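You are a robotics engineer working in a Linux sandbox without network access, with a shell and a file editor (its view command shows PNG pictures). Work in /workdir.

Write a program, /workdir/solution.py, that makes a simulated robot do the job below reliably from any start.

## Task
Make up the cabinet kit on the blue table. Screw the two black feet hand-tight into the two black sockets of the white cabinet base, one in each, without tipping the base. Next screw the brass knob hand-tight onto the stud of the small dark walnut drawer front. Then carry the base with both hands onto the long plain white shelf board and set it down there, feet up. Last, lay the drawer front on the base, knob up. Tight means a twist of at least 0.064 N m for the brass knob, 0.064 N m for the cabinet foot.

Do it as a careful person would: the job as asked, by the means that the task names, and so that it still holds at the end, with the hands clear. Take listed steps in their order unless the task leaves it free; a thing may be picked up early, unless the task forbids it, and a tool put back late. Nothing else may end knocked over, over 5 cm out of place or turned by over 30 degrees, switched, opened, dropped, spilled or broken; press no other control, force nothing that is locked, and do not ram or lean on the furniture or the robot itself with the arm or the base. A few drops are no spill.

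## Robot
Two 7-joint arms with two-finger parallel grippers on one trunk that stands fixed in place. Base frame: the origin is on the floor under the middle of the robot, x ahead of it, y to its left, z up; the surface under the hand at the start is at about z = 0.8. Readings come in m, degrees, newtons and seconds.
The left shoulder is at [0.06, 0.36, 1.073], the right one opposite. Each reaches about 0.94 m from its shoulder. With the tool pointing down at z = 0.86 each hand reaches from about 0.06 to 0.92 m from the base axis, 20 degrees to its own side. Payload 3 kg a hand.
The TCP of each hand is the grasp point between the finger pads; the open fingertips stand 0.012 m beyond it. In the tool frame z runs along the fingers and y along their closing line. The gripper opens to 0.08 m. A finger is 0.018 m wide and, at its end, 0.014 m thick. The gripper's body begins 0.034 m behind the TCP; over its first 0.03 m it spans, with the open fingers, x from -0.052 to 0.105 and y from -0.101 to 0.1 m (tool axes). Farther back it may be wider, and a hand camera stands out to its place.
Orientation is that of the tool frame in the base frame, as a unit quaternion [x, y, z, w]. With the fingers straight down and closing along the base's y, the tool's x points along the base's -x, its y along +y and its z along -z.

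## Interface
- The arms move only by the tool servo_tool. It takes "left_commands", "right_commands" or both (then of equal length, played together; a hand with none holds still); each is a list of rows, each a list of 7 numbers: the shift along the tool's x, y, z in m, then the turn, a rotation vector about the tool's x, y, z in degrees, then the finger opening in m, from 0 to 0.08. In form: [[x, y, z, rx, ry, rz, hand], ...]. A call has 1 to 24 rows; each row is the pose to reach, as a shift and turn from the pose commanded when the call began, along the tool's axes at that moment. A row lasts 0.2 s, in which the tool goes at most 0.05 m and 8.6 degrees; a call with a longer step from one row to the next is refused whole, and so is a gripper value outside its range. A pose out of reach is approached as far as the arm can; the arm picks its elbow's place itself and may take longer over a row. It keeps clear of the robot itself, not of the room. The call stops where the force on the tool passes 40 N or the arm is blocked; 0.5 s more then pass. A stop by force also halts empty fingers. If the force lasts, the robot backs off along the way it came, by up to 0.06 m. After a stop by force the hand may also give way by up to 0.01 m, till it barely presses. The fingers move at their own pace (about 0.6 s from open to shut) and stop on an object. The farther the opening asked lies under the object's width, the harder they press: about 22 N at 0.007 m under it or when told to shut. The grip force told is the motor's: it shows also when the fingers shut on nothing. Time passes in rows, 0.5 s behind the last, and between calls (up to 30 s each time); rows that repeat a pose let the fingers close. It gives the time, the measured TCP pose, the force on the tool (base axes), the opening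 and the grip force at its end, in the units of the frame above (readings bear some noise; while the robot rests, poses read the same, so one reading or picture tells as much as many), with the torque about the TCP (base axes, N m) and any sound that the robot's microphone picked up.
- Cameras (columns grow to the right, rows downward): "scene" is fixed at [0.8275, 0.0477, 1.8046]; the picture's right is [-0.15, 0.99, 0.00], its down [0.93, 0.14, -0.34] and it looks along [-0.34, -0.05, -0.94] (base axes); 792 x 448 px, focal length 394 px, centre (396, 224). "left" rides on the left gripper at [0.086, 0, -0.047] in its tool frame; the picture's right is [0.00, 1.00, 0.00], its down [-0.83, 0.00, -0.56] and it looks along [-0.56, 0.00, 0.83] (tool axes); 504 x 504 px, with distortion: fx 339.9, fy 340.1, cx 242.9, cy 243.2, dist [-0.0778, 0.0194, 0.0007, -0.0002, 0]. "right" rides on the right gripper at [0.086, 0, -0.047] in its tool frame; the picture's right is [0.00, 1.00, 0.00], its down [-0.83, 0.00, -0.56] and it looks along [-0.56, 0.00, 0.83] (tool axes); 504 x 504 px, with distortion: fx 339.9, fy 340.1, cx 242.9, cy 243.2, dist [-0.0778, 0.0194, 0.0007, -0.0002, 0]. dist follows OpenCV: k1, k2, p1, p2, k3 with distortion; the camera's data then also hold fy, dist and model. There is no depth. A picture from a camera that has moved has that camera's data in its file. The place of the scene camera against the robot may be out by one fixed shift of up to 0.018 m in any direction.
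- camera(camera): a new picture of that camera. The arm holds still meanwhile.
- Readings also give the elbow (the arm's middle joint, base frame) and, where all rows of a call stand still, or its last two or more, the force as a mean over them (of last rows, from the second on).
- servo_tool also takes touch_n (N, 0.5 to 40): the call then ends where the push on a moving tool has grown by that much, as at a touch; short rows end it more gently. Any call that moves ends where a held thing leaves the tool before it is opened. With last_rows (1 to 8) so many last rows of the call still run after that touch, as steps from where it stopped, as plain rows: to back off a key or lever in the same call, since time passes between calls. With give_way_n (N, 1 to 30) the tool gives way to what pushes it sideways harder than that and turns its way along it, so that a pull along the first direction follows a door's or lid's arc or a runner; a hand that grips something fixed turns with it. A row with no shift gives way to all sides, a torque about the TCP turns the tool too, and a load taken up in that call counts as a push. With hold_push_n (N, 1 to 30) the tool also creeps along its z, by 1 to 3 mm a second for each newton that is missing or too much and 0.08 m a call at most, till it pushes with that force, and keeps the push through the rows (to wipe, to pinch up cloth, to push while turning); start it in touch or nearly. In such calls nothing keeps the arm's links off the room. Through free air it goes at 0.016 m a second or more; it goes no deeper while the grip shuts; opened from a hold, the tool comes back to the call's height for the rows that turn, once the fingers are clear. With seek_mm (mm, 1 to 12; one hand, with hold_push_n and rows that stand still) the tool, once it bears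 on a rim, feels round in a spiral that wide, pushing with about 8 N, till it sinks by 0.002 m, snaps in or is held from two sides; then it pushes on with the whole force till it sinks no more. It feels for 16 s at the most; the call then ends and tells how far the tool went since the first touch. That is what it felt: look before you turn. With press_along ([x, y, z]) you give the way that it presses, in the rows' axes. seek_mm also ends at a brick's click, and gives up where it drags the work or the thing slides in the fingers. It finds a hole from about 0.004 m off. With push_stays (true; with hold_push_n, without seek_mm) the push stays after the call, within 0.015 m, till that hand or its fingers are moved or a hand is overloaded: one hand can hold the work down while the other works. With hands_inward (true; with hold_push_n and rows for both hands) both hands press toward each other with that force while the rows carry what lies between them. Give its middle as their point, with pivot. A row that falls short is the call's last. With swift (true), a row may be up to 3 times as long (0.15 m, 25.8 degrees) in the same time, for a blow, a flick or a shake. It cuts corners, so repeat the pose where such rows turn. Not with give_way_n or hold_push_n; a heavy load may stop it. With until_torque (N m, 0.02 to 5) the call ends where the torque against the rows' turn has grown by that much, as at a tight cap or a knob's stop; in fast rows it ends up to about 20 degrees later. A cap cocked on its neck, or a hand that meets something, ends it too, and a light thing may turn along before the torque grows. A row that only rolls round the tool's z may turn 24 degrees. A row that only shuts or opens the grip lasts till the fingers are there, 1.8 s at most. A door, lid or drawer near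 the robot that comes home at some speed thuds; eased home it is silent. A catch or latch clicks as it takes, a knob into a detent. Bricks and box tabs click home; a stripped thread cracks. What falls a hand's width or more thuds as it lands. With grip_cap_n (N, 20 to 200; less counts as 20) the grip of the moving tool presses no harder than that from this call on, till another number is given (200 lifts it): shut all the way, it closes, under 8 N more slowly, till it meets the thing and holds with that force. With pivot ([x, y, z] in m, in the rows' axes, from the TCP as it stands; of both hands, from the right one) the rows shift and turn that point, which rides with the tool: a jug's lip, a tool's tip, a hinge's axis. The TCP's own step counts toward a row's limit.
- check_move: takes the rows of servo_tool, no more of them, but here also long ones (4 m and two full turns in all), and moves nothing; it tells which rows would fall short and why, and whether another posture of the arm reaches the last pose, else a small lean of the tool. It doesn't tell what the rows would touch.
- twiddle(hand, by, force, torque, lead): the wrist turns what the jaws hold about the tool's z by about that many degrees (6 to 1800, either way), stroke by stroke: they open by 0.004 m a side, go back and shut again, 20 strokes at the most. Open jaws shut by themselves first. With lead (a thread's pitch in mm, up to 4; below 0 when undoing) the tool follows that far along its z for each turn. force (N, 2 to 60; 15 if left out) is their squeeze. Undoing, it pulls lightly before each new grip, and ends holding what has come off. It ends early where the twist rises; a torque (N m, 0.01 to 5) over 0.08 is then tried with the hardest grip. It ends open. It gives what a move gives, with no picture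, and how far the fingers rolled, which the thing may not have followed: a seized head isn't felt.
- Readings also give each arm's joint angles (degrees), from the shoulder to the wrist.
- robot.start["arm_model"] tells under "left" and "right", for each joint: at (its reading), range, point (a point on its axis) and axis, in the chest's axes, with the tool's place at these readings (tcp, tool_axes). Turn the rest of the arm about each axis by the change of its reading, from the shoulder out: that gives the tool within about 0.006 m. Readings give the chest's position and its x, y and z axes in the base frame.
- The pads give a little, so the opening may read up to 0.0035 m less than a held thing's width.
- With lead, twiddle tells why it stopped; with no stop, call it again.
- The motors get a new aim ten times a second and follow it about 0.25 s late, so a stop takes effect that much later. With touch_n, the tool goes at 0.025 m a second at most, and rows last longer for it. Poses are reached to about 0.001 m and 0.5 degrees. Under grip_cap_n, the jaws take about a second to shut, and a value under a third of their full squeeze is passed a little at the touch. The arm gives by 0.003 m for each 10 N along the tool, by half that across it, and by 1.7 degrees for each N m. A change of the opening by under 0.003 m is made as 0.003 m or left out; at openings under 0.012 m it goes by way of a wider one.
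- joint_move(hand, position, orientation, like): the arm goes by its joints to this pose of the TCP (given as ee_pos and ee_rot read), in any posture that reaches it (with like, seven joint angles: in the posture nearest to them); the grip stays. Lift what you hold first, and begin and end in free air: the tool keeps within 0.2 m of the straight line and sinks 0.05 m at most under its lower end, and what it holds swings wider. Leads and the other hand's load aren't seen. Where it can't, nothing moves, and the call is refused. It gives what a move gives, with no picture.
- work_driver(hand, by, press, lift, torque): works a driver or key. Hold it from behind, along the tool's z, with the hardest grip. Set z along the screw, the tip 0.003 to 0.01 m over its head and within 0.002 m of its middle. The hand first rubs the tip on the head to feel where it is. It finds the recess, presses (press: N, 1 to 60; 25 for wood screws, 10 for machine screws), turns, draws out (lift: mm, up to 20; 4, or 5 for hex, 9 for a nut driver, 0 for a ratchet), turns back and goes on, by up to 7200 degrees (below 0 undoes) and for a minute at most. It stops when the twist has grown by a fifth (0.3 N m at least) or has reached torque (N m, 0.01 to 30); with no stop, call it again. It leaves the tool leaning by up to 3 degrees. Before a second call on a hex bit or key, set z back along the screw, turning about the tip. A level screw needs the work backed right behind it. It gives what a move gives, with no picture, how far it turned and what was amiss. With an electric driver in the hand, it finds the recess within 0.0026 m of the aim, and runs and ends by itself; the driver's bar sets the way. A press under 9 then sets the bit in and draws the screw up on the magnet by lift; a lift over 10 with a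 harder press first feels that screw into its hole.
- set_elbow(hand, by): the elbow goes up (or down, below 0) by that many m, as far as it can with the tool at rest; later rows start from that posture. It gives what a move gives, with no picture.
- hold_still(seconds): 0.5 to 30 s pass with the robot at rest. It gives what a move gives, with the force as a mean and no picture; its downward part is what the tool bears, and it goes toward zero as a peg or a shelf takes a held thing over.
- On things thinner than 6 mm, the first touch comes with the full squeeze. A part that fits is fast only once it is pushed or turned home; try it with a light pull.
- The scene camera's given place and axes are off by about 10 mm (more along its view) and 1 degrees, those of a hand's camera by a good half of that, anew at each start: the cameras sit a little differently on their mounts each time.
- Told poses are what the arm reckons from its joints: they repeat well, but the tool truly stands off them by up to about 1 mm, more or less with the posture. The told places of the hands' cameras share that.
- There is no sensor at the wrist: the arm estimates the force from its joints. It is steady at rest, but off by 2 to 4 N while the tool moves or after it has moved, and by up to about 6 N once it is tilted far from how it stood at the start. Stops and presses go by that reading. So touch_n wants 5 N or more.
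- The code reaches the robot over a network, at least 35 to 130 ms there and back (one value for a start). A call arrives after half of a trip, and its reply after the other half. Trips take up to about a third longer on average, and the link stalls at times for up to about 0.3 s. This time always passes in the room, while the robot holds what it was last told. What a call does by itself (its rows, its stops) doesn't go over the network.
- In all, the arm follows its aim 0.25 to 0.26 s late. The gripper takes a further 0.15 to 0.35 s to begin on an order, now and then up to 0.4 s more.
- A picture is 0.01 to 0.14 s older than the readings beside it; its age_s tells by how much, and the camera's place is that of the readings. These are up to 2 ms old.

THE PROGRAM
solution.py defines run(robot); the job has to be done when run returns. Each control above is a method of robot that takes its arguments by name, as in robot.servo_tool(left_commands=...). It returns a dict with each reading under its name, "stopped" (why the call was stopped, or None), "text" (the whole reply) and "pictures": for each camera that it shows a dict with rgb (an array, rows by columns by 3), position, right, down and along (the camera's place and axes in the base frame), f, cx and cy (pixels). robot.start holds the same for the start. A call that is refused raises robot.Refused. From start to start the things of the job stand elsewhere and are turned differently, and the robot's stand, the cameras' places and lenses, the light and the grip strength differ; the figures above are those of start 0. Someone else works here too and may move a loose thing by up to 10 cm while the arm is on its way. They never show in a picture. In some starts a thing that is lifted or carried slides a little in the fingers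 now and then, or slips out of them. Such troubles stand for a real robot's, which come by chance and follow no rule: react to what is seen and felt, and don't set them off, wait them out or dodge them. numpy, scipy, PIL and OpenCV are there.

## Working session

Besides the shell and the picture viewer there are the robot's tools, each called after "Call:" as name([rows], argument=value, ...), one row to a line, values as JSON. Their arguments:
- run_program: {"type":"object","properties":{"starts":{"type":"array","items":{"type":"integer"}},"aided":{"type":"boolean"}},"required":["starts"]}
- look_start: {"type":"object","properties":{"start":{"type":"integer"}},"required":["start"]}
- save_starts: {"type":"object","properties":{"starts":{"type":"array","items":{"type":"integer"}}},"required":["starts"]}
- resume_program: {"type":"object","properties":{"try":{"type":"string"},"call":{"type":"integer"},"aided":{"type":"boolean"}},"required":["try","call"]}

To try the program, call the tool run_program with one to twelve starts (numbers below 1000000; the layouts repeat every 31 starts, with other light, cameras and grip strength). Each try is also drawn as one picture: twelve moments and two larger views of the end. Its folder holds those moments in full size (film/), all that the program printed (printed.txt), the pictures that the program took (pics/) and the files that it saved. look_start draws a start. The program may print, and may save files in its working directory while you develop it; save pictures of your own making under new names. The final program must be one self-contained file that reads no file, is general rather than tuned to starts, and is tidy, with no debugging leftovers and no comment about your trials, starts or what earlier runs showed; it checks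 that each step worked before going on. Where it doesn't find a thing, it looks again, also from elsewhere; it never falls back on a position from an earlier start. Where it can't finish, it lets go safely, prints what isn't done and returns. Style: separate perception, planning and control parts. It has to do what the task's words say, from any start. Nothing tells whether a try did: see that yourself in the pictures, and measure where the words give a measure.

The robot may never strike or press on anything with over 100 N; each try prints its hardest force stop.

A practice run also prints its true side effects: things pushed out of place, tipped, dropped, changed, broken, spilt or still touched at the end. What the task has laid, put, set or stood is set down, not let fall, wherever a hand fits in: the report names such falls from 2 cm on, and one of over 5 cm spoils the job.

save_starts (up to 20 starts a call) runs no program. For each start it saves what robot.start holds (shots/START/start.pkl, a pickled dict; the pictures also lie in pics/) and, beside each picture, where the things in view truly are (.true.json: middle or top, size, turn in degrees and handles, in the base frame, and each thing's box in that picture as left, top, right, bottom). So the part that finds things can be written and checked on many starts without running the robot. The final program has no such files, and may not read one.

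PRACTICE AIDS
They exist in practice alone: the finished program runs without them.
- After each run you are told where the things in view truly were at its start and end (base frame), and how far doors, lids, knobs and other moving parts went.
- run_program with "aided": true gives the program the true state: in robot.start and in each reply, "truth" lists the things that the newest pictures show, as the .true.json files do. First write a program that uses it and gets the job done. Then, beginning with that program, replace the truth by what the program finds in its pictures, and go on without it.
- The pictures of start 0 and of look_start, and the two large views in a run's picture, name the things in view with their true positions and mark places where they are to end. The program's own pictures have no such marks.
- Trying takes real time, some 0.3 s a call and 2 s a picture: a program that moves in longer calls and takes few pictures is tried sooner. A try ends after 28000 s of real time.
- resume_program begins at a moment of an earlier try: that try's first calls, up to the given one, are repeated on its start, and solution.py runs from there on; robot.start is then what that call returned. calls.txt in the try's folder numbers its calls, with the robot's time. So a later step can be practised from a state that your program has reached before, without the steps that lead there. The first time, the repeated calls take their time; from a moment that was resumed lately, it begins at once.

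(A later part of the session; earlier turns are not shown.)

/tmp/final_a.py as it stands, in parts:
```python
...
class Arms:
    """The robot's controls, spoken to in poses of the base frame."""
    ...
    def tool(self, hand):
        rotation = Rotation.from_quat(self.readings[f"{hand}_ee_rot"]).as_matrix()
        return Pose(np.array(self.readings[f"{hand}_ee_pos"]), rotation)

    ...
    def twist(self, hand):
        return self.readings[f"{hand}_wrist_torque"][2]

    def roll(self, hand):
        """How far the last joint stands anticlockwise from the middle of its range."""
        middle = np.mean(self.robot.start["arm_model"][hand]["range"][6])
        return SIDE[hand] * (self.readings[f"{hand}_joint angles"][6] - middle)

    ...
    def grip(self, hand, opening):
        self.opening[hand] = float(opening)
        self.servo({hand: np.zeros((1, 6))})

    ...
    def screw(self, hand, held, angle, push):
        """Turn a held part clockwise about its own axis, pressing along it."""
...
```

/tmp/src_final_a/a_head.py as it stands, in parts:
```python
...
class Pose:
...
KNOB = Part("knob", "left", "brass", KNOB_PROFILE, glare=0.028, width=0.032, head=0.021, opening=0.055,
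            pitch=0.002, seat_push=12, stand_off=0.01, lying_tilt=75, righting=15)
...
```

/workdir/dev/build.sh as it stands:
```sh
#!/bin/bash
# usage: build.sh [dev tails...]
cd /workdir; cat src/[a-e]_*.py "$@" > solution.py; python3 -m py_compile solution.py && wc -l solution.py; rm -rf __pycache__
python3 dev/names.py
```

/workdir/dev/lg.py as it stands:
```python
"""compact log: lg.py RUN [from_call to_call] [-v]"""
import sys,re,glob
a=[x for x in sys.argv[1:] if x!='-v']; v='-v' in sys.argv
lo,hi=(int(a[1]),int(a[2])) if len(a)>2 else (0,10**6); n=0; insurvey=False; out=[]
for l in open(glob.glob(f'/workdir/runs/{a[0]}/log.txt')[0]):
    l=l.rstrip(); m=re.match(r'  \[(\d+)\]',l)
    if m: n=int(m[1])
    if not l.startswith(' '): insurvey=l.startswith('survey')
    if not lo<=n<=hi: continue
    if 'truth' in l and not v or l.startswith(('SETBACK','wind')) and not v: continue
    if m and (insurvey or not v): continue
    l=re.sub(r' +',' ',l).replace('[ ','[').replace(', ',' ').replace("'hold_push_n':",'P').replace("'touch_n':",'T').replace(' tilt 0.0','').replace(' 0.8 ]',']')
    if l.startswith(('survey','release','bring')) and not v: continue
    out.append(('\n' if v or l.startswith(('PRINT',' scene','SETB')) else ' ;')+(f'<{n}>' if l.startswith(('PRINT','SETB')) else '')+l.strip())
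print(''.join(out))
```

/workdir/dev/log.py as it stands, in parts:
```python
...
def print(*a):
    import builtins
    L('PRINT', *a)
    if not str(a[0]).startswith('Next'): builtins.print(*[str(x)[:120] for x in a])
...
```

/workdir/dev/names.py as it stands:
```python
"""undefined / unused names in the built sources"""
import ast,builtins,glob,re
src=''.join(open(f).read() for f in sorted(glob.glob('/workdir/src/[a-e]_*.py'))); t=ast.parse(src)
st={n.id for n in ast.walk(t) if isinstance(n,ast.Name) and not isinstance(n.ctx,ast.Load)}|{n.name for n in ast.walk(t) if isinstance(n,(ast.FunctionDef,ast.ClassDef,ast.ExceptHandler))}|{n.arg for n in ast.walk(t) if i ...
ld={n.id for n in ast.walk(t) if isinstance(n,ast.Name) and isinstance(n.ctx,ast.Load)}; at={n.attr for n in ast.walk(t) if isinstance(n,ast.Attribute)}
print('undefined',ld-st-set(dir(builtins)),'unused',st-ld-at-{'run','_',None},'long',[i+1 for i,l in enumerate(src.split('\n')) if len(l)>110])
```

```bash
cd /workdir && cat > dev/x4.py <<'EOF'


def run(robot):
    arms = Arms(robot); h = 'left'; arms.opening[h] = 0.0
    def show(tag):
        arms.readings.update(robot.hold_still(seconds=1.0))
        seen = {}
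        for cam in ('left', 'scene'):
            for t in robot.camera(camera=cam).get('truth', []):
                if t['name'].split()[-1] in ('front', 'knob') and 'goal' not in t['name']:
                    seen[t['name'].split()[-1]] = (t['centre'], t.get('yaw'))
        print(tag, 'Tz', arms.twist(h), 'F', arms.readings['left_ft_force'], 'roll %.1f' % arms.roll(h), seen)
    print('as declared', robot.start.get('left_wrist_torque'))
    show('held')
    held = Pose(np.zeros(3), arms.tool(h).R.T)
    arms.grip(h, KNOB.opening); show('open')
    arms.grip(h, 0); show('shut')
    for k in range(3):
        arms.screw(h, held, 8, KNOB.seat_push); print('  at end of stroke', arms.twist(h)); show('turned')
    arms.grip(h, KNOB.opening); show('open')
EOF
dev/build.sh dev/x4.py; grep -n "rel \[" runs/023_start43/log.txt; grep -n "seat_push\|THREAD_TURN\|^KNOB\|^FOOT" -A1 src/a_head.py | head -40; sed -n 55,125p runs/042_start5028/calls.txt | paste - - - - -
```

```text
1852 solution.py
undefined set() unused {'__post_init__', '__init__', '__matmul__'} long []
81:    rel [92, 284]
125:    rel [92, 177]
205:    rel [347, 92]
286:    rel [247]
183:THREAD_TURN = 540.0                                       # from where a thread takes to its seat
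184-
--
186:FOOT_PROFILE = [(0.0145, 0), (0.0145, 0.0652), (0.0273, 0.0652), (0.0273, 0.0785)]
187:KNOB_PROFILE = [(0.0108, 0), (0.0078, 0.003), (0.0078, 0.011), (0.0156, 0.0178), (0.0157, 0.0248),
188-                (0.0089, 0.0297)]
--
205:    seat_push: float    # keeps the board from turning until the twist is well over hand-tight
206-    stand_off: float    # held this far beyond its seat, it leaves the seat in the camera's view
--
222:        return self.pitch * THREAD_TURN / 360
223-
--
225:FOOT = Part("foot", "right", "black", FOOT_PROFILE, glare=np.inf, width=0.056, head=0.072, opening=0.08,
226:            pitch=0.003, seat_push=5, stand_off=0.038, lying_tilt=79, righting=0)
227:KNOB = Part("knob", "left", "brass", KNOB_PROFILE, glare=0.028, width=0.032, head=0.021, opening=0.055,
228:            pitch=0.002, seat_push=12, stand_off=0.01, lying_tilt=75, righting=15)
229-
55 111.0 s servo_tool	56 112.2 s servo_tool	57 117.2 s servo_tool	58 119.3 s servo_tool	59 119.4 s camera
60 119.5 s camera	61 121.6 s servo_tool	62 121.7 s camera	63 121.8 s camera	64 126.0 s servo_tool
65 126.1 s camera	66 126.2 s camera	67 136.6 s servo_tool	68 136.7 s camera	69 139.7 s servo_tool
70 141.4 s servo_tool	71 142.3 s servo_tool	72 142.4 s camera	73 144.7 s servo_tool	74 145.9 s servo_tool
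75 151.2 s servo_tool	76 153.8 s servo_tool	77 153.9 s camera	78 154.0 s camera	79 156.1 s servo_tool
80 156.2 s camera	81 156.3 s camera	82 160.5 s servo_tool	83 160.5 s camera	84 160.6 s camera
85 170.8 s servo_tool	86 176.0 s servo_tool	87 176.1 s camera	88 179.1 s servo_tool	89 181.0 s servo_tool
90 183.3 s servo_tool	91 183.4 s camera	92 184.9 s servo_tool	93 185.0 s camera	94 187.2 s servo_tool
95 188.4 s servo_tool	96 189.2 s servo_tool	97 194.6 s servo_tool	98 197.2 s servo_tool	99 199.3 s servo_tool
100 199.4 s camera	101 199.5 s camera	102 201.8 s servo_tool	103 201.9 s camera	104 202.0 s camera
105 206.2 s servo_tool	106 206.2 s camera	107 206.3 s camera	108 216.3 s servo_tool	109 216.3 s camera
110 219.3 s servo_tool	111 221.0 s servo_tool	112 222.0 s servo_tool	113 222.1 s camera	114 226.1 s servo_tool
115 226.8 s servo_tool	116 226.9 s camera	117 228.5 s servo_tool	118 230.4 s servo_tool	119 234.9 s servo_tool
120 239.5 s servo_tool	121 241.5 s servo_tool	122 246.9 s servo_tool	123 250.9 s servo_tool	124 252.8 s servo_tool
125 255.9 s servo_tool				
```

Call:
resume_program(try="042_start9002", call=145, aided=true)

```text
start 9002: the program ran to its end; ended at 308 s after 27 calls; force stops 0; side effects: none; picture: runs/043_start9002/film.png
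truly, at the start (base frame, m): upturned cabinet base middle [0.739, -0.025, 0.815], turned 19.0 degrees; walnut drawer front middle [0.827, 0.215, 0.809], turned -174.0 degrees; white cabinet shelf middle [0.4, -0.05, 0.808], turned 90.0 degrees; brass knob middle [0.7, 0.15, 0.814], turned 90.0 degrees; meter power button middle [0.67, 0.365, 0.836], slid to -0.0 (shut 0.0, open 0.003); cabinet foot middle [0.68, -0.25, 0.839], turned 90.0 degrees; moisture meter middle [0.641, 0.365, 0.814], turned 90.0 degrees; nail batten middle [0.39, 0.37, 0.819], turned 92.0 degrees; cabinet foot middle [0.83, -0.25, 0.839], turned 90.0 degrees
truly, at the end (base frame, m): upturned cabinet base middle [0.715, -0.063, 0.815], turned -96.0 degrees; walnut drawer front middle [0.805, 0.251, 0.809], turned 152.0 degrees; white cabinet shelf middle [0.4, -0.05, 0.808], turned 90.0 degrees; brass knob middle [0.805, 0.251, 0.832], turned -87.0 degrees; moisture meter middle [0.641, 0.365, 0.814], turned 90.0 degrees; cabinet foot middle [0.724, 0.026, 0.869], turned 173.0 degrees; cordless driver battery middle [0.688, 0.52, 0.83], turned 90.0 degrees; cabinet foot middle [0.706, -0.153, 0.869], turned -87.0 degrees; table fence middle [0.585, -0.761, 0.82], slid to 0.0 (shut 0.0, open 0.42); nail batten middle [0.39, 0.37, 0.819], turned 92.0 degrees
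truly, parts that move: meter power button slides from 0 (shut) to 3 (open) mm: -0 at the start, -0 to -0 on the way, -0 at the end; third castor fork turns from 0 (shut) to 360 (open) degrees: 0 at the start, 0 to 0 on the way, 0 at the end; table fence slides from 0 (shut) to 420 (open) mm: 0 at the start, 0 to 0 on the way, 0 at the end
as declared [-0.2, -0.01, 0.03]
held Tz 0.05 F [-0.4, 1.9, 12.0] roll -98.0 {'front': ([0.803, 0.251, 0.809], 174.0), 'knob': ([0.803, 0.251, 0.832], -65.0)}
open Tz -0.25 F [0.2, 1.2, 2.4] roll -98.1 {'front': ([0.803, 0.251, 0.809], 173.0), 'knob': ([0.803, 0.251, 0.832], -65.0)}
shut Tz -0.24 F [0.3, 1.3, 2.5] roll -98.1 {'front': ([0.803, 0.251, 0.809], 173.0), 'knob': ([0.803, 0.251, 0.832], -65.0)}
  at end of stroke 0.13
turned Tz 0.07 F [-0.3, -0.5, 11.2] roll -105.5 {'front': ([0.805, 0.251, 0.809], 167.0), 'knob': ([0.805, 0.251, 0.832], -72.0)}
  at end of stroke 0.2
turned Tz 0.17 F [-0.5, 0.9, 13.1] roll -112.9 {'front': ([0.805, 0.251, 0.809], 160.0), 'knob': ([0.805, 0.251, 0.832], -79.0)}
  at end of stroke 0.2
turned Tz 0.18 F [0.1, 0.6, 10.9] roll -120.8 {'front': ([0.805, 0.251, 0.809], 152.0), 'knob': ([0.805, 0.251, 0.832], -87.0)}
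open Tz -0.03 F [0.8, 0.7, 0.8] roll -120.8 {'front': ([0.805, 0.251, 0.809], 152.0), 'knob': ([0.805, 0.251, 0.832], -87.0)}
```

```bash
cd /workdir && cat > dev/x5.py <<'EOF'


def run(robot):
    s = robot.start
    print(s.get('stopped'))
    print({k: s[k] for k in s if k.endswith(('ee_pos', 'ft_force', 'gripper_width'))})
EOF
dev/build.sh dev/x5.py; wc -l runs/042_start5028/calls.txt; awk '{printf "%s:%s%s ", $1, $2, ($4=="camera"?"c":"")}' runs/042_start5028/calls.txt
```

```text
1838 solution.py
undefined set() unused {'__init__', '__post_init__', '__matmul__'} long []
250 runs/042_start5028/calls.txt
1:2.6 2:2.6c 3:3.2c 4:6.2 5:6.3c 6:6.3c 7:10.6 8:10.6c 9:10.7c 10:22.7 11:22.8c 12:25.6 13:27.3 14:28.2 15:28.3c 16:31.9 17:32.7 18:32.8c 19:34.3 20:36.4 21:40.9 22:45.5 23:47.1 24:52.7 25:56.7 26:58.4 27:61.5 28:64.7 29:67.1 30:67.2c 31:68.6 32:68.6c 33:69.9 34:69.9c 35:71.6 36:72.8 37:76.2 38:76.2c 39:76.3c 40:78.4 41:78.5c 42:78.6c 43:82.8 44:82.8c 45:82.9c 46:94.1 47:94.1c 48:97.1 49:98.8 50:105.0 51:107.0 52:107.0c 53:108.5 54:108.6c 55:111.0 56:112.2 57:117.2 58:119.3 59:119.4c 60:119.5c 61:121.6 62:121.7c 63:121.8c 64:126.0 65:126.1c 66:126.2c 67:136.6 68:136.7c 69:139.7 70:141.4 71:142.3 72:142.4c 73:144.7 74:145.9 75:151.2 76:153.8 77:153.9c 78:154.0c 79:156.1 80:156.2c 81:156.3c 82:160.5 83:160.5c 84:160.6c 85:170.8 86:176.0 87:176.1c 88:179.1 89:181.0 90:183.3 91:183.4c 92:184.9 93:185.0c 94:187.2 95:188.4 96:189.2 97:194.6 98:197.2 99:199.3 100:199.4c 101:199.5c 102:201.8 103:201.9c 104:202.0c 105:206.2 106:206.2c 107:206.3c 108:216.3 109:216.3c 110:219.3 111:221.0 112:222.0 113:222.1c 114:226.1 115:226.8 116:226.9c 117:228.5 118:230.4 119:234.9 120:239.5 121:241.5 122:246.9 123:250.9 124:252.8 125:255.9 126:259.1 127:261.5 128:261.5c 129:263.0 130:263.1c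 131:264.3 132:264.5c 133:266.2 134:267.3 135:270.7 136:270.8c 137:270.9c 138:273.0 139:273.1c 140:273.2c 141:277.4 142:277.4c 143:277.5c 144:288.9 145:288.9c 146:291.6 147:293.6 148:294.7 149:297.1 150:301.2 151:302.0 152:302.1c 153:302.2c 154:304.3 155:304.4c 156:304.5c 157:308.7 158:308.8c 159:308.8c 160:320.5 161:322.1 162:322.1c 163:325.1 164:326.9 165:327.8 166:327.9c 167:331.4 168:332.2 169:332.3c 170:333.6 171:335.7 172:340.3 173:345.0 174:346.6 175:351.9 176:355.9 177:357.6 178:360.8 179:364.0 180:366.4 181:366.4c 182:367.7 183:367.7c 184:369.1 185:369.2c 186:370.8 187:372.0 188:372.8 189:378.3 190:380.2 191:380.3c 192:380.4c 193:382.5 194:382.6c 195:382.7c 196:386.9 197:386.9c 198:387.0c 199:394.2 200:396.9 201:396.9c 202:397.0c 203:398.5 204:403.3 205:404.5 206:406.7 207:408.0 208:409.4 209:410.8 210:412.2 211:413.7 212:415.1 213:416.5 214:417.8 215:419.2 216:420.6 217:422.0 218:423.3 219:425.1 220:428.7 221:434.1 222:435.9 223:436.0c 224:436.1c 225:438.2 226:438.3c 227:438.4c 228:442.6 229:442.6c 230:442.7c 231:453.6 232:453.7c 233:456.7 234:458.4 235:463.9 236:468.3 237:472.9 238:474.1 239:475.2 240:478.8 241:480.9 242:481.0c 243:481.1c 244:483.2 245:483.3c 246:483.4c 247:487.6 248:487.6c 249:487.7c 250:498.4 
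```

Call:
resume_program(try="042_start5028", call=74, aided=true)

```text
start 5028: the program ran to its end; ended at 146 s after 0 calls; force stops 0; side effects: none; picture: runs/044_start5028/film.png
truly, at the start (base frame, m): upturned cabinet base middle [0.744, -0.122, 0.815], turned 10.0 degrees; walnut drawer front middle [0.853, 0.175, 0.809], turned 53.0 degrees; white cabinet shelf middle [0.4, -0.1, 0.808], turned 90.0 degrees; meter power button middle [0.67, 0.315, 0.836], slid to -0.0 (shut 0.0, open 0.003); brass knob middle [0.7, 0.1, 0.814], turned 90.0 degrees; moisture meter middle [0.641, 0.315, 0.814], turned 90.0 degrees; cabinet foot middle [0.68, -0.3, 0.839], turned 90.0 degrees; cordless driver battery middle [0.688, 0.47, 0.83], turned 90.0 degrees; cordless driver middle [0.58, 0.487, 0.83], turned 90.0 degrees; nail batten middle [0.39, 0.32, 0.819], turned 92.0 degrees; cabinet foot middle [0.83, -0.3, 0.839], turned 90.0 degrees
truly, at the end (base frame, m): upturned cabinet base middle [0.721, -0.105, 0.815], turned -83.0 degrees; walnut drawer front middle [0.853, 0.175, 0.809], turned 53.0 degrees; white cabinet shelf middle [0.4, -0.1, 0.808], turned 90.0 degrees; cabinet foot middle [0.809, -0.283, 0.839], turned 94.0 degrees; driver direction slider middle [0.561, 0.466, 0.853], slid to 0.01 (shut 0.0, open 0.02); cordless driver middle [0.58, 0.487, 0.83], turned 90.0 degrees; cabinet foot middle [0.71, -0.015, 0.869], turned -168.0 degrees; driver trigger middle [0.57, 0.505, 0.83], slid to -0.0 (shut 0.0, open 0.008); nail batten middle [0.39, 0.32, 0.819], turned 92.0 degrees; driver chuck middle [0.525, 0.578, 0.83], turned to -0.0 degrees (shut 0.0, open 360.0); meter power button middle [0.67, 0.315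, 0.836], slid to -0.0 (shut 0.0, open 0.003); moisture meter middle [0.641, 0.315, 0.814], turned 90.0 degrees; rubber mallet middle [0.305, 0.51, 0.829], turned -90.0 degrees; cordless driver battery middle [0.688, 0.47, 0.83], turned 90.0 degrees; brass knob middle [0.7, 0.1, 0.814], turned 90.0 degrees; tape cover middle [0.595, 0.74, 0.857], turned to -0.0 degrees (shut 0.0, open 100.0)
truly, parts that move: meter power button slides from 0 (shut) to 3 (open) mm: -0 at the start, -0 to -0 on the way, -0 at the end; third castor fork turns from 0 (shut) to 360 (open) degrees: 0 at the start, 0 to 0 on the way, 0 at the end; tape cover turns from 0 (shut) to 100 (open) degrees: -0 at the start, -0 to -0 on the way, -0 at the end; printer power button slides from 0 (shut) to 3 (open) mm: -0 at the start, -0 to -0 on the way, -0 at the end; second castor fork turns from 0 (shut) to 360 (open) degrees: 0 at the start, 0 to 0 on the way, 0 at the end; driver direction slider slides from 0 (shut) to 20 (open) mm: 10 at the start, 10 to 10 on the way, 10 at the end; driver trigger slides from 0 (shut) to 8 (open) mm: -0 at the start, -0 to -0 on the way, -0 at the end; driver chuck turns from 0 (shut) to 360 (open) degrees: -0 at the start, -0 to -0 on the way, -0 at the end
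None
{'left_ee_pos': [0.5001, 0.3992, 1.0787], 'left_ft_force': [0.3, 1.5, 0.4], 'left_gripper_width': 0.08, 'right_ee_pos': [0.7869, -0.268, 0.9544], 'right_ft_force': [0.8, -0.5, -0.1], 'right_gripper_width': 0.0}
```

```bash
cd /workdir && md5sum solution.py /tmp/final_a.py && tail -6 solution.py
```

```text
e8dd0582e1d5ca66a6c0c3ed7db8aed1  solution.py
0f2cbb8a72196066b04114109b5626fa  /tmp/final_a.py


def run(robot):
    s = robot.start
    print(s.get('stopped'))
    print({k: s[k] for k in s if k.endswith(('ee_pos', 'ft_force', 'gripper_width'))})
```

Call:
resume_program(try="042_start5028", call=171)

```text
start 5028: the program ran to its end; ended at 333 s after 0 calls; force stops 0; side effects: front knob is still touched; picture: runs/045_start5028/film.png
truly, at the start (base frame, m): upturned cabinet base middle [0.744, -0.122, 0.815], turned 10.0 degrees; walnut drawer front middle [0.853, 0.175, 0.809], turned 53.0 degrees; white cabinet shelf middle [0.4, -0.1, 0.808], turned 90.0 degrees; meter power button middle [0.67, 0.315, 0.836], slid to -0.0 (shut 0.0, open 0.003); brass knob middle [0.7, 0.1, 0.814], turned 90.0 degrees; moisture meter middle [0.641, 0.315, 0.814], turned 90.0 degrees; cabinet foot middle [0.68, -0.3, 0.839], turned 90.0 degrees; cordless driver battery middle [0.688, 0.47, 0.83], turned 90.0 degrees; cordless driver middle [0.58, 0.487, 0.83], turned 90.0 degrees; nail batten middle [0.39, 0.32, 0.819], turned 92.0 degrees; cabinet foot middle [0.83, -0.3, 0.839], turned 90.0 degrees
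truly, at the end (base frame, m): upturned cabinet base middle [0.706, -0.098, 0.815], turned -110.0 degrees; walnut drawer front middle [0.794, 0.203, 0.809], turned 53.0 degrees; white cabinet shelf middle [0.4, -0.1, 0.808], turned 90.0 degrees; brass knob middle [0.794, 0.203, 0.835], turned 110.0 degrees; meter power button middle [0.67, 0.315, 0.836], slid to -0.0 (shut 0.0, open 0.003); moisture meter middle [0.641, 0.315, 0.814], turned 90.0 degrees; cabinet foot middle [0.737, -0.014, 0.869], turned 165.0 degrees; cordless driver battery middle [0.688, 0.47, 0.83], turned 90.0 degrees; cordless driver battery release middle [0.694, 0.516, 0.83], turned to -0.0 degrees (shut 0.0, open 12.0); driver direction slider middle [0.561, 0.466, 0.853], slid to 0.01 (shut 0.0, open 0.02); cordless driver middle [0.58, 0.487, 0.83], turned 90.0 degrees; cabinet foot middle [0.676, -0.183, 0.869], turned -83.0 degrees; driver trigger middle [0.57, 0.505, 0.83], slid to -0.0 (shut 0.0, open 0.008); first nail middle [0.392, 0.26, 0.854], slid to 0.0 (shut 0.0, open 0.02); nail batten middle [0.39, 0.32, 0.819], turned 92.0 degrees
truly, parts that move: meter power button slides from 0 (shut) to 3 (open) mm: -0 at the start, -0 to -0 on the way, -0 at the end; driver direction slider slides from 0 (shut) to 20 (open) mm: 10 at the start, 10 to 10 on the way, 10 at the end; driver trigger slides from 0 (shut) to 8 (open) mm: -0 at the start, -0 to -0 on the way, -0 at the end; first nail slides from 0 (shut) to 20 (open) mm: 0 at the start, 0 to 0 on the way, 0 at the end; driver chuck turns from 0 (shut) to 360 (open) degrees: -0 at the start, -0 to -0 on the way, -0 at the end; cordless driver battery release turns from 0 (shut) to 12 (open) degrees: -0 at the start, -0 to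 -0 on the way, -0 at the end; tape cover turns from 0 (shut) to 100 (open) degrees: -0 at the start, -0 to -0 on the way, -0 at the end
stopped in row 8 (left hand): the force on the tool changed by as much as was asked; the commanded pose now lies on the row's line, as far along as the tool got
{'left_ee_pos': [0.794, 0.2041, 0.8421], 'left_ft_force': [0.2, 1.9, 1.6], 'left_gripper_width': 0.0306, 'right_ee_pos': [0.5003, -0.44, 1.0811], 'right_ft_force': [-1.4, 0.4, -0.1], 'right_gripper_width': 0.0796}
```

Call:
resume_program(try="042_start5028", call=237)

```text
start 5028: the program ran to its end; ended at 469 s after 0 calls; force stops 0; side effects: front knob is still touched; cabinet foot is still touched; picture: runs/046_start5028/film.png
truly, at the start (base frame, m): upturned cabinet base middle [0.744, -0.122, 0.815], turned 10.0 degrees; walnut drawer front middle [0.853, 0.175, 0.809], turned 53.0 degrees; white cabinet shelf middle [0.4, -0.1, 0.808], turned 90.0 degrees; meter power button middle [0.67, 0.315, 0.836], slid to -0.0 (shut 0.0, open 0.003); brass knob middle [0.7, 0.1, 0.814], turned 90.0 degrees; moisture meter middle [0.641, 0.315, 0.814], turned 90.0 degrees; cabinet foot middle [0.68, -0.3, 0.839], turned 90.0 degrees; cordless driver battery middle [0.688, 0.47, 0.83], turned 90.0 degrees; cordless driver middle [0.58, 0.487, 0.83], turned 90.0 degrees; nail batten middle [0.39, 0.32, 0.819], turned 92.0 degrees; cabinet foot middle [0.83, -0.3, 0.839], turned 90.0 degrees
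truly, at the end (base frame, m): upturned cabinet base middle [0.366, -0.109, 0.831], turned -97.0 degrees; walnut drawer front middle [0.404, -0.099, 0.843], turned -13.0 degrees; white cabinet shelf middle [0.398, -0.1, 0.808], turned 90.0 degrees; brass knob middle [0.404, -0.099, 0.867], turned -125.0 degrees; cabinet foot middle [0.377, -0.02, 0.885], turned 178.0 degrees; cabinet foot middle [0.356, -0.199, 0.885], turned -70.0 degrees; nail batten middle [0.39, 0.32, 0.819], turned 92.0 degrees
truly, parts that move: meter power button slides from 0 (shut) to 3 (open) mm: -0 at the start, -0 to -0 on the way, -0 at the end; driver direction slider slides from 0 (shut) to 20 (open) mm: 10 at the start, 10 to 10 on the way, 10 at the end; driver trigger slides from 0 (shut) to 8 (open) mm: -0 at the start, -0 to -0 on the way, -0 at the end; third castor fork turns from 0 (shut) to 360 (open) degrees: 0 at the start, 0 to 0 on the way, 0 at the end; second castor fork turns from 0 (shut) to 360 (open) degrees: 0 at the start, 0 to 0 on the way, 0 at the end
stopped in row 14 (left hand): the force on the tool changed by as much as was asked; the commanded pose now lies on the row's line, as far along as the tool got
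{'left_ee_pos': [0.4024, -0.0969, 0.8844], 'left_ft_force': [-0.3, 1.6, -1.1], 'left_gripper_width': 0.0302, 'right_ee_pos': [0.4995, -0.4396, 1.0808], 'right_ft_force': [-0.2, 0.1, 1.1], 'right_gripper_width': 0.0796}
```

View /workdir/runs/046_start5028/film.png

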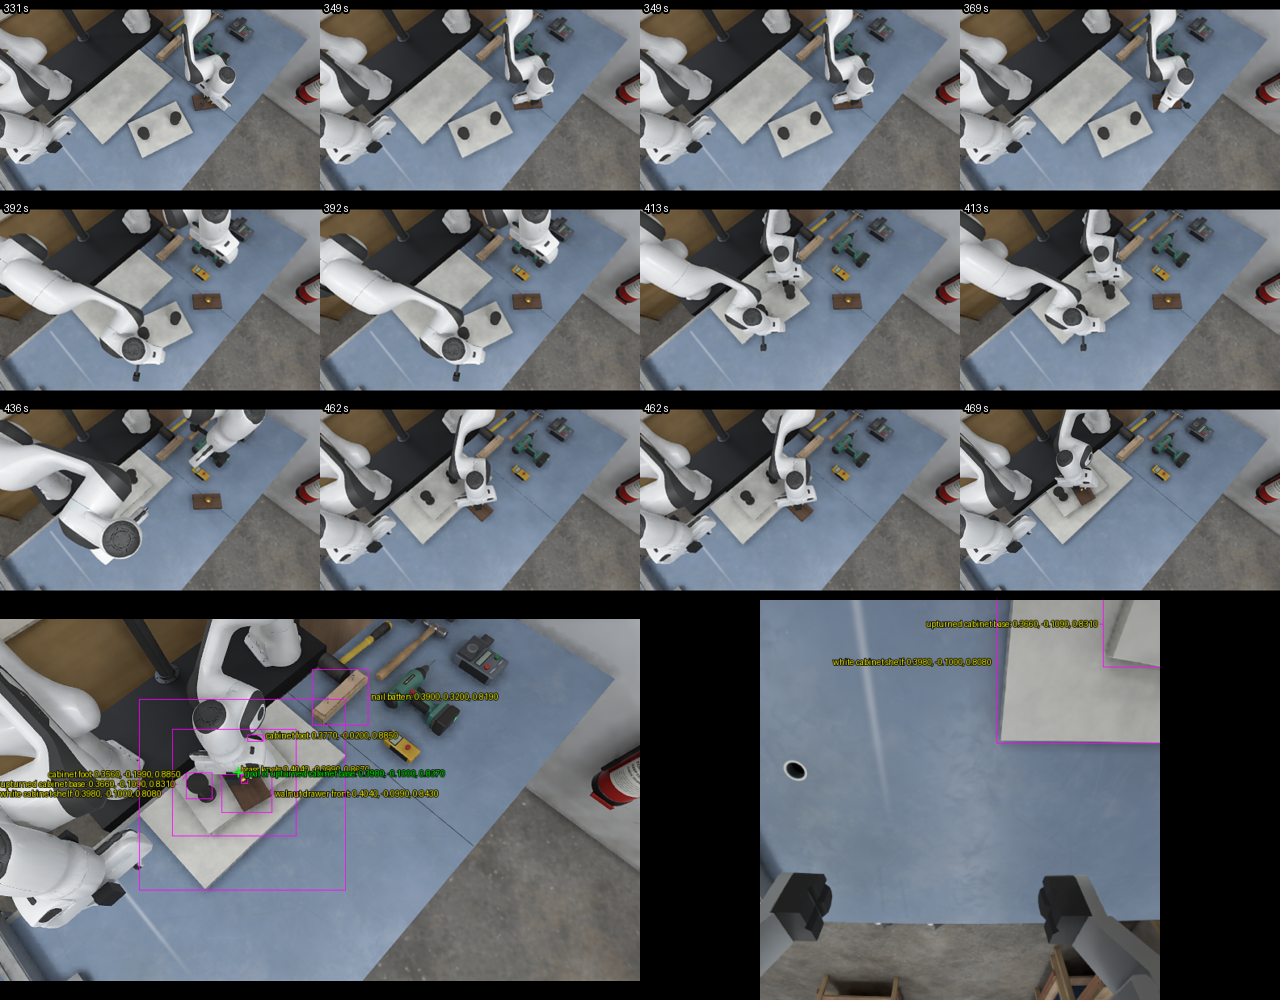

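```bash
cd /workdir && dev/build.sh dev/log.py; ls runs/046_start5028 runs/046_start5028/film; head -3 runs/046_start5028/calls.txt; wc -l runs/046_start5028/calls.txt
```

```text
1925 solution.py
undefined set() unused {'__init__', '__post_init__', '__matmul__'} long []
runs/046_start5028:
calls.txt
film
film.png
printed.txt
solution.py

runs/046_start5028/film:
00_331s.png
01_349s.png
02_349s.png
03_369s.png
04_392s.png
05_392s.png
06_413s.png
07_413s.png
08_436s.png
09_462s.png
10_462s.png
11_469s.png
1 2.6 s servo_tool
2 2.6 s camera
3 3.2 s camera
237 runs/046_start5028/calls.txt
```

Call:
run_program(starts=[5028], aided=true)

```text
start 5028: the program ran to its end; ended at 1219 s after 658 calls; force stops 2, the hardest at 50 N; side effects: none; picture: runs/047_start5028/film.png
truly, at the start (base frame, m): upturned cabinet base middle [0.744, -0.122, 0.815], turned 10.0 degrees; walnut drawer front middle [0.853, 0.175, 0.809], turned 53.0 degrees; white cabinet shelf middle [0.4, -0.1, 0.808], turned 90.0 degrees; meter power button middle [0.67, 0.315, 0.836], slid to -0.0 (shut 0.0, open 0.003); brass knob middle [0.7, 0.1, 0.814], turned 90.0 degrees; moisture meter middle [0.641, 0.315, 0.814], turned 90.0 degrees; cabinet foot middle [0.68, -0.3, 0.839], turned 90.0 degrees; cordless driver battery middle [0.688, 0.47, 0.83], turned 90.0 degrees; cordless driver middle [0.58, 0.487, 0.83], turned 90.0 degrees; nail batten middle [0.39, 0.32, 0.819], turned 92.0 degrees; cabinet foot middle [0.83, -0.3, 0.839], turned 90.0 degrees
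truly, at the end (base frame, m): upturned cabinet base middle [0.358, -0.123, 0.862], turned 99.0 degrees; walnut drawer front middle [0.429, -0.2, 0.825], turned 37.0 degrees; white cabinet shelf middle [0.361, -0.115, 0.808], turned 93.0 degrees; driver direction slider middle [0.561, 0.466, 0.853], slid to 0.01 (shut 0.0, open 0.02); second nail middle [0.388, 0.38, 0.854], slid to 0.0 (shut 0.0, open 0.02); cordless driver middle [0.58, 0.487, 0.83], turned 90.0 degrees; driver trigger middle [0.57, 0.505, 0.83], slid to -0.0 (shut 0.0, open 0.008); first nail middle [0.392, 0.26, 0.854], slid to 0.0 (shut 0.0, open 0.02); nail batten middle [0.39, 0.32, 0.819], turned 92.0 degrees; cabinet foot middle [0.365, -0.205, 0.927], turned 15.0 degrees; driver chuck middle [0.525, 0.578, 0.83], turned to -0.0 degrees (shut 0.0, open 360.0); meter power button middle [0.67, 0.315, 0.836], slid to -0.0 (shut 0.0, open 0.003); moisture meter middle [0.641, 0.315, 0.814], turned 90.0 degrees; cordless driver battery middle [0.688, 0.47, 0.83], turned 90.0 degrees; rubber mallet middle [0.305, 0.51, 0.829], turned -90.0 degrees; tape cover middle [0.595, 0.74, 0.857], turned to -0.0 degrees (shut 0.0, open 100.0)
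truly, parts that move: meter power button slides from 0 (shut) to 3 (open) mm: -0 at the start, -0 to -0 on the way, -0 at the end; first nail slides from 0 (shut) to 20 (open) mm: 0 at the start, 0 to 0 on the way, 0 at the end; second nail slides from 0 (shut) to 20 (open) mm: 0 at the start, 0 to 0 on the way, 0 at the end; driver direction slider slides from 0 (shut) to 20 (open) mm: 10 at the start, 10 to 10 on the way, 10 at the end; tape cover turns from 0 (shut) to 100 (open) degrees: -0 at the start, -0 to -0 on the way, -0 at the end; printer power button slides from 0 (shut) to 3 (open) mm: -0 at the start, -0 to -0 on the way, -0 at the end; third castor fork turns from 0 (shut) to 360 (open) degrees: 0 at the start, 0 to 0 on the way, 0 at the end; third castor wheel turns from 0 (shut) to 360 (open) degrees: -0 at the start, -0 to -0 on the way, -0 at the end
The foot is tight, at about 0.5 N m.
The foot is tight, at about 0.4 N m.
The foot is tight, at about 0.2 N m.
The knob is tight, at about 0.1 N m.
The foot is tight, at about 0.7 N m.
The foot is tight, at about 0.4 N m.
The foot is tight, at about 0.4 N m.
The foot is tight, at about 0.7 N m.
The foot is tight, at about 0.6 N m.
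The foot is tight, at about 0.3 N m.
Setback: stopped in row 11 (left hand): the force on the tool passed its limit at 44 N (the readings are from after the 
Setback: stopped in row 4 (right hand): the force on the tool passed its limit at 50 N (the readings are from after the 
Setback: not found: drawer front
Setback: not found: drawer front
Setback: not found: drawer front
Setback: not found: drawer front
Setback: not found: drawer front
Setback: not found: drawer front
Setback: not found: drawer front
Setback: not found: drawer front
Setback: not found: drawer front
Setback: not found: drawer front
Setback: not found: drawer front
Setback: not found: drawer front
Setback: not found: drawer front
Setback: not found: drawer front
Not done: carry the base onto the shelf; lay the drawer front on the base.
```

View /workdir/runs/047_start5028/film.png

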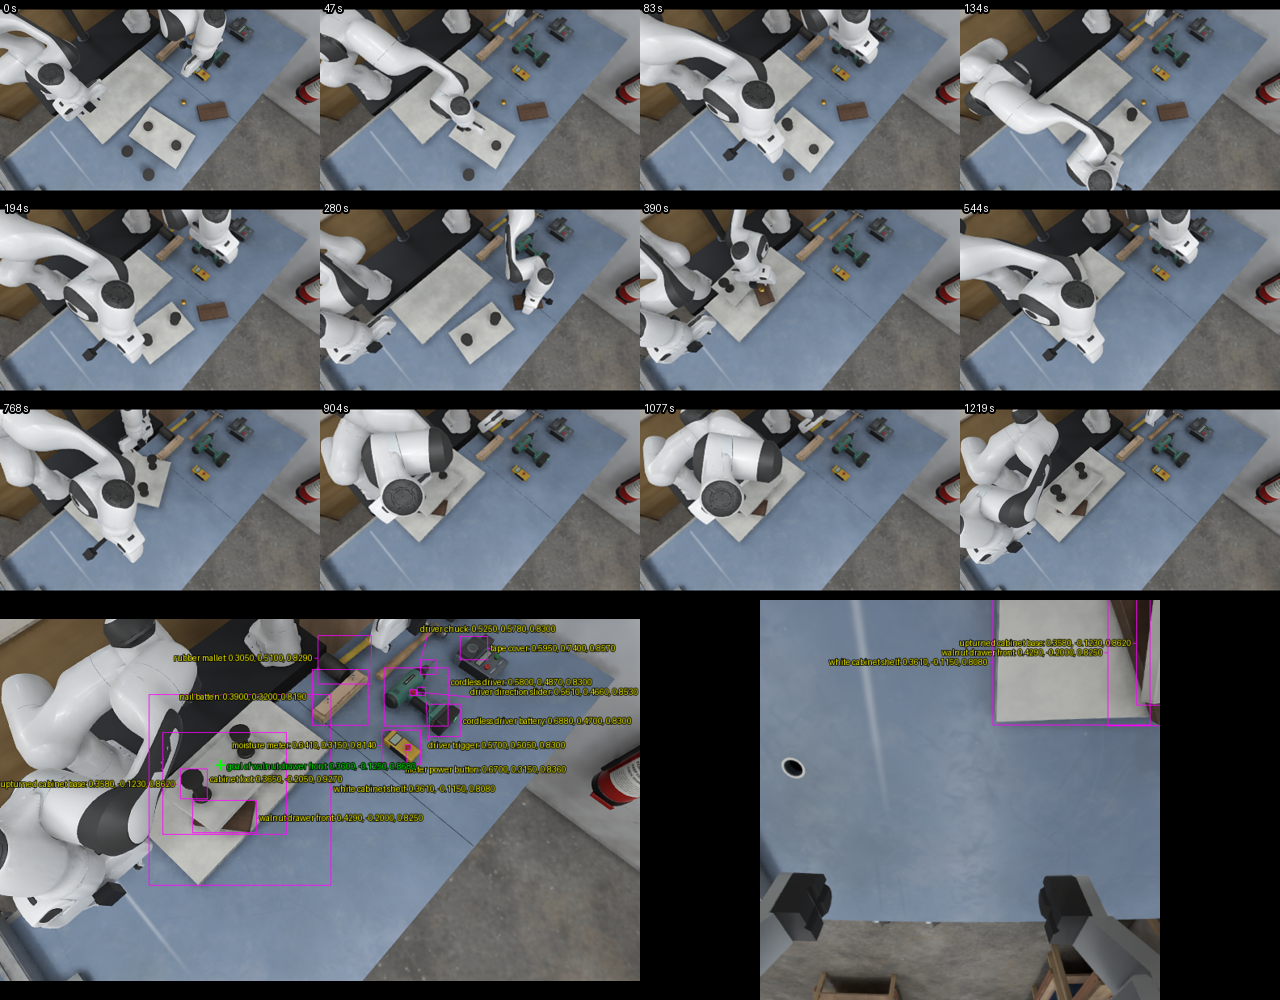

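```bash
cd /workdir && cp /tmp/final_a.py solution.py && python3 dev/lg.py 047_start5028 130 480 | cut -c1-900
```

```text
 ;touch 3.1 ;tighten drawer front 0 ;again front 1.0 dz -0.8 err [-0.3 0.8] -0.2 ;turned 4.3 Tz 0.0 ;again front 1.0 dz -0.6 err [-0.5 0.3] -0.2 ;turned 0.0 Tz 0.05 ;again front 1.0 dz -0.4 err [-0.2 0.4] 0.3 ;turned 2.5 Tz 0.13 ;again front 1.0 dz -0.4 err [-0.4 -0. ] -0.1 ;turned 5.4 Tz 0.07
<146>PRINT The knob is tight at about 0.1 N m. ;rel [123]
scene [] 4.6 s | shelf [0.4015 -0.0978] 89.9 | base [0.7256 -0.1029] -98.8 | drawer front [0.7973 0.205] 40.2
<159>PRINT Next: carry the base onto the shelf. ;carry_base ;again base 0.85 dz 0.0 err [1.7 0.4] 0.4
scene [] 6.4 s | shelf [0.4018 -0.0978] 89.9 | base [0.4027 -0.0966 0.816 ] -89.5 | drawer front [0.797 0.2047] 40.3
<191>PRINT Next: lay the drawer front on the base. ;lay_front ;take left knob ;again knob 0.96 dz -0.7 err [0.8 0.7] 0.5 ;set_down ;touch 8.6
scene [] 6.9 s | shelf [0.3613 -0.1128] 93.5 | base [0.2477 -0.1296 0.816 ] -83.3 | drawer front [0.4074 -0.0892 0.8245] -17.1 tilt 6.3
<210>PRINT Next: carry the base onto the shelf. ;carry_base ;arrange base ;swing 1 ;take right foot ;again foot 0.57 dz -0.4 err [0.8 0.5] ;tighten base 1 ;again base 0.47 dz -0.9 err [0.4 0.4] -0.2 ;turned -1.1 Tz 0.5 ;again base 0.48 dz -0.9 err [1.2 0.6] 0.1 ;turned 6.8 Tz 0.69
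<220>PRINT The foot is tight at about 0.7 N m. ;rel [85 348]
scene [] 7.7 s | shelf [0.3615 -0.1127] 93.5 | base [0.2363 -0.1329 0.816 ] -91.8 | drawer front [0.4116 -0.0883 0.8238] -5.2 tilt 5.9
<233>PRINT Next: carry the base onto the shelf. ;carry_base ;arrange base ;swing 1 ;take right foot ;again foot 0.57 dz -0.4 err [0.9 1.1] ;tighten base 1 ;again base 0.48 dz -1.0 err [0.8 -0. ] 0.1 ;turned 0.1 Tz -0.02 ;again base 0.49 dz -1.0 err [0.2 0.5] -0.1 ;turned 6.2 Tz 0.43
<243>PRINT The foot is tight at about 0.4 N m. ;rel [85 348]
scene [] 7.2 s | shelf [0.3613 -0.1129] 93.5 | base [0.2301 -0.1282 0.816 ] -101.1 | drawer front [0.4147 -0.0959 0.825 ] -2.1 tilt 6.1
<256>PRINT Next: carry the base onto the shelf. ;carry_base ;arrange base ;swing 1 ;take right foot ;again foot 0.59 dz -0.2 err [0.5 1.3] ;tighten base 1 ;again base 0.6 dz -0.9 err [0.4 -0.1] -0.3 ;turned -0.8 Tz 0.14 ;again base 0.6 dz -1.0 err [0.6 0.3] 0.0 ;turned 6.7 Tz 0.4
<266>PRINT The foot is tight at about 0.4 N m. ;rel [85 348]
scene [] 7.0 s | shelf [0.3613 -0.1125] 93.5 | base [0.2255 -0.122 0.816 ] -109.9 | drawer front [0.4199 -0.1046 0.8249] -0.5 tilt 5.4
<279>PRINT Next: carry the base onto the shelf. ;carry_base ;arrange base ;swing 1 ;take right foot ;again foot 0.61 dz -0.3 err [1.6 0.4] ;tighten base 1 ;again base 0.63 dz -1.1 err [0.9 0.6] -0.3 ;turned -0.7 Tz 0.45 ;again base 0.66 dz -1.0 err [0.8 0.4] 0.2 ;turned 6.5 Tz 0.71
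<289>PRINT The foot is tight at about 0.7 N m. ;rel [85 348]
scene [] 4.7 s | shelf [0.3614 -0.1132] 93.5 | base [0.2149 -0.1147 0.816 ] -118.6 | drawer front [0.4174 -0.1114 0.8253] 3.3 tilt 5.9
<302>PRINT Next: carry the base onto the shelf. ;carry_base ;arrange base ;swing 1 ;take right foot ;again foot 0.62 dz -0.2 err [1.4 1.3] ;tighten base 1 ;again base 0.73 dz -1.0 err [0.3 0.5] -0.4 ;turned -1.2 Tz 0.48 ;again base 0.74 dz -1.2 err [0.2 -0.2] -0.5 ;turned 7.0 Tz 0.58
<312>PRINT The foot is tight at about 0.6 N m. ;rel [85 349]
scene [] 4.3 s | shelf [0.3612 -0.1128] 93.5 | base [0.2035 -0.1055 0.8149] -127.4 | drawer front [0.4133 -0.1174 0.8253] 7.5 tilt 5.7
<325>PRINT Next: carry the base onto the shelf. ;carry_base ;arrange base ;swing 1 ;take right foot ;again foot 0.61 dz 0.8 err [0.9 1.1] ;tighten base 1 ;again base 0.43 dz 0.4 err [15.3 8. ] -9.3 ;turned 9.9 Tz 0.15 ;again base 0.56 dz 0.8 err [8.1 4.7] -5.2 ;turned 2.9 Tz 0.3
<336>PRINT The foot is tight at about 0.3 N m. ;rel [85 348]
scene [] 6.3 s | shelf [0.3614 -0.1126] 93.5 | base [0.2531 -0.0721 0.816 ] 123.3 | drawer front [0.4258 -0.1946 0.816 ] 39.0
<348>PRINT Next: carry the base onto the shelf. ;carry_base ;arrange base ;drag base left ;again base 0.59 dz 0.2 err [0.5 0.2] 0.4 ;touch 0.3
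<355>PRINT Setback: stopped in row 11 (left hand): the force on the tool passed its limit at 44 N (the readings are from after the stop); the commanded pose is now the measured one ;let_go
scene [] 6.2 s | shelf [0.3619 -0.113] 93.4 | base [0.299 -0.0352 0.816 ] 120.3 | drawer front [0.428 -0.1965 0.816 ] 38.0
<365>PRINT Next: carry the base onto the shelf. ;carry_base ;arrange base ;drag base left ;again base 0.52 dz -0.5 err [5.1 3.9] -3.4 ;touch 0.1
scene [] 6.3 s | shelf [0.3625 -0.1131] 93.4 | base [0.462 0.0611 0.816 ] 119.4 | drawer front [0.4293 -0.1975 0.816 ] 36.9
<382>PRINT Next: carry the base onto the shelf. ;carry_base ;again base 0.76 dz 0.7 err [1.4 0.2] -0.4
<403>PRINT Setback: stopped in row 4 (right hand): the force on the tool passed its limit at 50 N (the readings are from after the stop); the commanded pose is now the measured one ;let_go
scene ['drawer front'] 5.6 s | shelf [0.3624 -0.1134] 93.4 | base [0.3608 -0.1233 0.8447] 98.8 tilt 9.9 | drawer front [0.4293 -0.1975 0.816 ] 36.9
scene ['drawer front'] 6.8 s | shelf [0.3626 -0.1137] 93.4 | base [0.3613 -0.1238 0.8463] 98.9 tilt 10.1 | drawer front [0.4293 -0.1975 0.816 ] 36.9
<423>PRINT Setback: not found: drawer front ;let_go
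scene ['drawer front'] 6.8 s | shelf [0.3626 -0.1137] 93.4 | base [0.3615 -0.124 0.8464] 98.9 tilt 10.2 | drawer front [0.4293 -0.1975 0.816 ] 36.9
<441>PRINT Setback: not found: drawer front ;let_go
scene ['drawer front'] 7.0 s | shelf [0.3627 -0.114] 93.4 | base [0.3616 -0.1241 0.8467] 98.9 tilt 10.2 | drawer front [0.4293 -0.1975 0.816 ] 36.9
<459>PRINT Setback: not found: drawer front ;let_go
scene ['drawer front'] 7.5 s | shelf [0.3627 -0.1139] 93.4 | base [0.3616 -0.1239 0.8463] 98.9 tilt 10.1 | drawer front [0.4293 -0.1975 0.816 ] 36.9
<477>PRINT Setback: not found: drawer front ;let_go
```

```bash
cd /workdir && md5sum solution.py && python3 dev/lg.py 047_start5028 191 203 -v | cut -c1-260
```

```text
0f2cbb8a72196066b04114109b5626fa  solution.py

scene [] 6.4 s | shelf [0.4018 -0.0978] 89.9 | base [0.4027 -0.0966 0.816 ] -89.5 | drawer front [0.797 0.2047] 40.3
<191>PRINT Next: lay the drawer front on the base.
lay_front
take left knob
[192] t 369.5 17 l [0.7988 0.2047 0.8945] roll 45/54 lean 0.5 F [0.4 1.2 0.3] Tz 0.02 w 0.0546 r [0.4986 -0.439 1.0791] roll -35/-32 lean 0.5 F [-0.2 -0.6 0.5] Tz -0.01 w 0.08
[193] shot 67 left
again knob 0.96 dz -0.7 err [0.8 0.7] 0.5
[194] t 372.6 12 {T 10} l [0.7964 0.2045 0.8388] roll 45/55 lean 0.4 F [0.1 2.4 0.3] Tz -0.05 w 0.0546
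truth knob [0.796 0.204 0.832] -82.0 0
truth front [0.796 0.204 0.809] 41.0 0
[195] t 374.3 1 l [0.7962 0.2046 0.8385] roll 45/54 lean 0.4 F [1.1 2.5 -0.5] Tz 0.0 w 0.0306
set_down
bring 0.5160898302073775
truth base [0.376 -0.107 0.831] -85.0 0
truth foot [0.368 -0.017 0.885] -170.0 0
truth foot [0.383 -0.197 0.885] -73.0 0
truth shelf [0.374 -0.108 0.808] 94.0 0
truth knob [0.589 -0.009 0.865] -90.0 17
truth front [0.596 -0.01 0.843] 9.0 17
[196] t 379.7 24 l [0.5826 -0.0068 0.8826] roll 68/81 lean 0.1 F [4.9 0.9 -0.7] Tz -0.07 w 0.0302
truth base [0.246 -0.132 0.831] -83.0 0
truth foot [0.236 -0.042 0.885] -168.0 0
truth foot [0.256 -0.221 0.885] -72.0 0
truth shelf [0.36 -0.115 0.808] 94.0 0
truth knob [0.408 -0.103 0.889] -130.0 22
truth front [0.413 -0.11 0.867] -22.0 21
[197] t 383.7 16 l [0.4026 -0.0965 0.9065] roll 46/62 lean 0.1 F [4.5 2.1 2.8] Tz -0.09 w 0.0302
truth base [0.246 -0.131 0.831] -83.0 0
truth foot [0.235 -0.042 0.885] -168.0 0
truth knob [0.405 -0.101 0.864] -130.0 3
truth front [0.404 -0.1 0.84] -24.0 3
[198] t 387.1 21 {T 6} l [0.4026 -0.0961 0.8816] roll 46/63 lean 0.6 F [1.1 1.4 -1.3] Tz 0.03 w 0.0302 TOUCH
touch 8.6
release
truth knob [0.408 -0.099 0.859] -129.0 7
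truth front [0.405 -0.099 0.836] -23.0 7
[199] t 388.3 1 l [0.4027 -0.096 0.883] roll 46/63 lean 0.3 F [-0.1 1.0 -0.2] Tz -0.02 w 0.0552
truth knob [0.408 -0.098 0.859] -128.0 7
truth front [0.405 -0.098 0.836] -22.0 7
[200] t 389.5 3 l [0.4025 -0.0961 0.9376] roll 46/59 lean 0.3 F [1.0 2.5 -1.2] Tz -0.12 w 0.0552
survey
truth knob [0.409 -0.094 0.859] -125.0 7
truth front [0.406 -0.094 0.836] -19.0 7
truth knob [0.41 -0.092 0.859] -123.0 7
truth front [0.407 -0.092 0.835] -17.0 7
```

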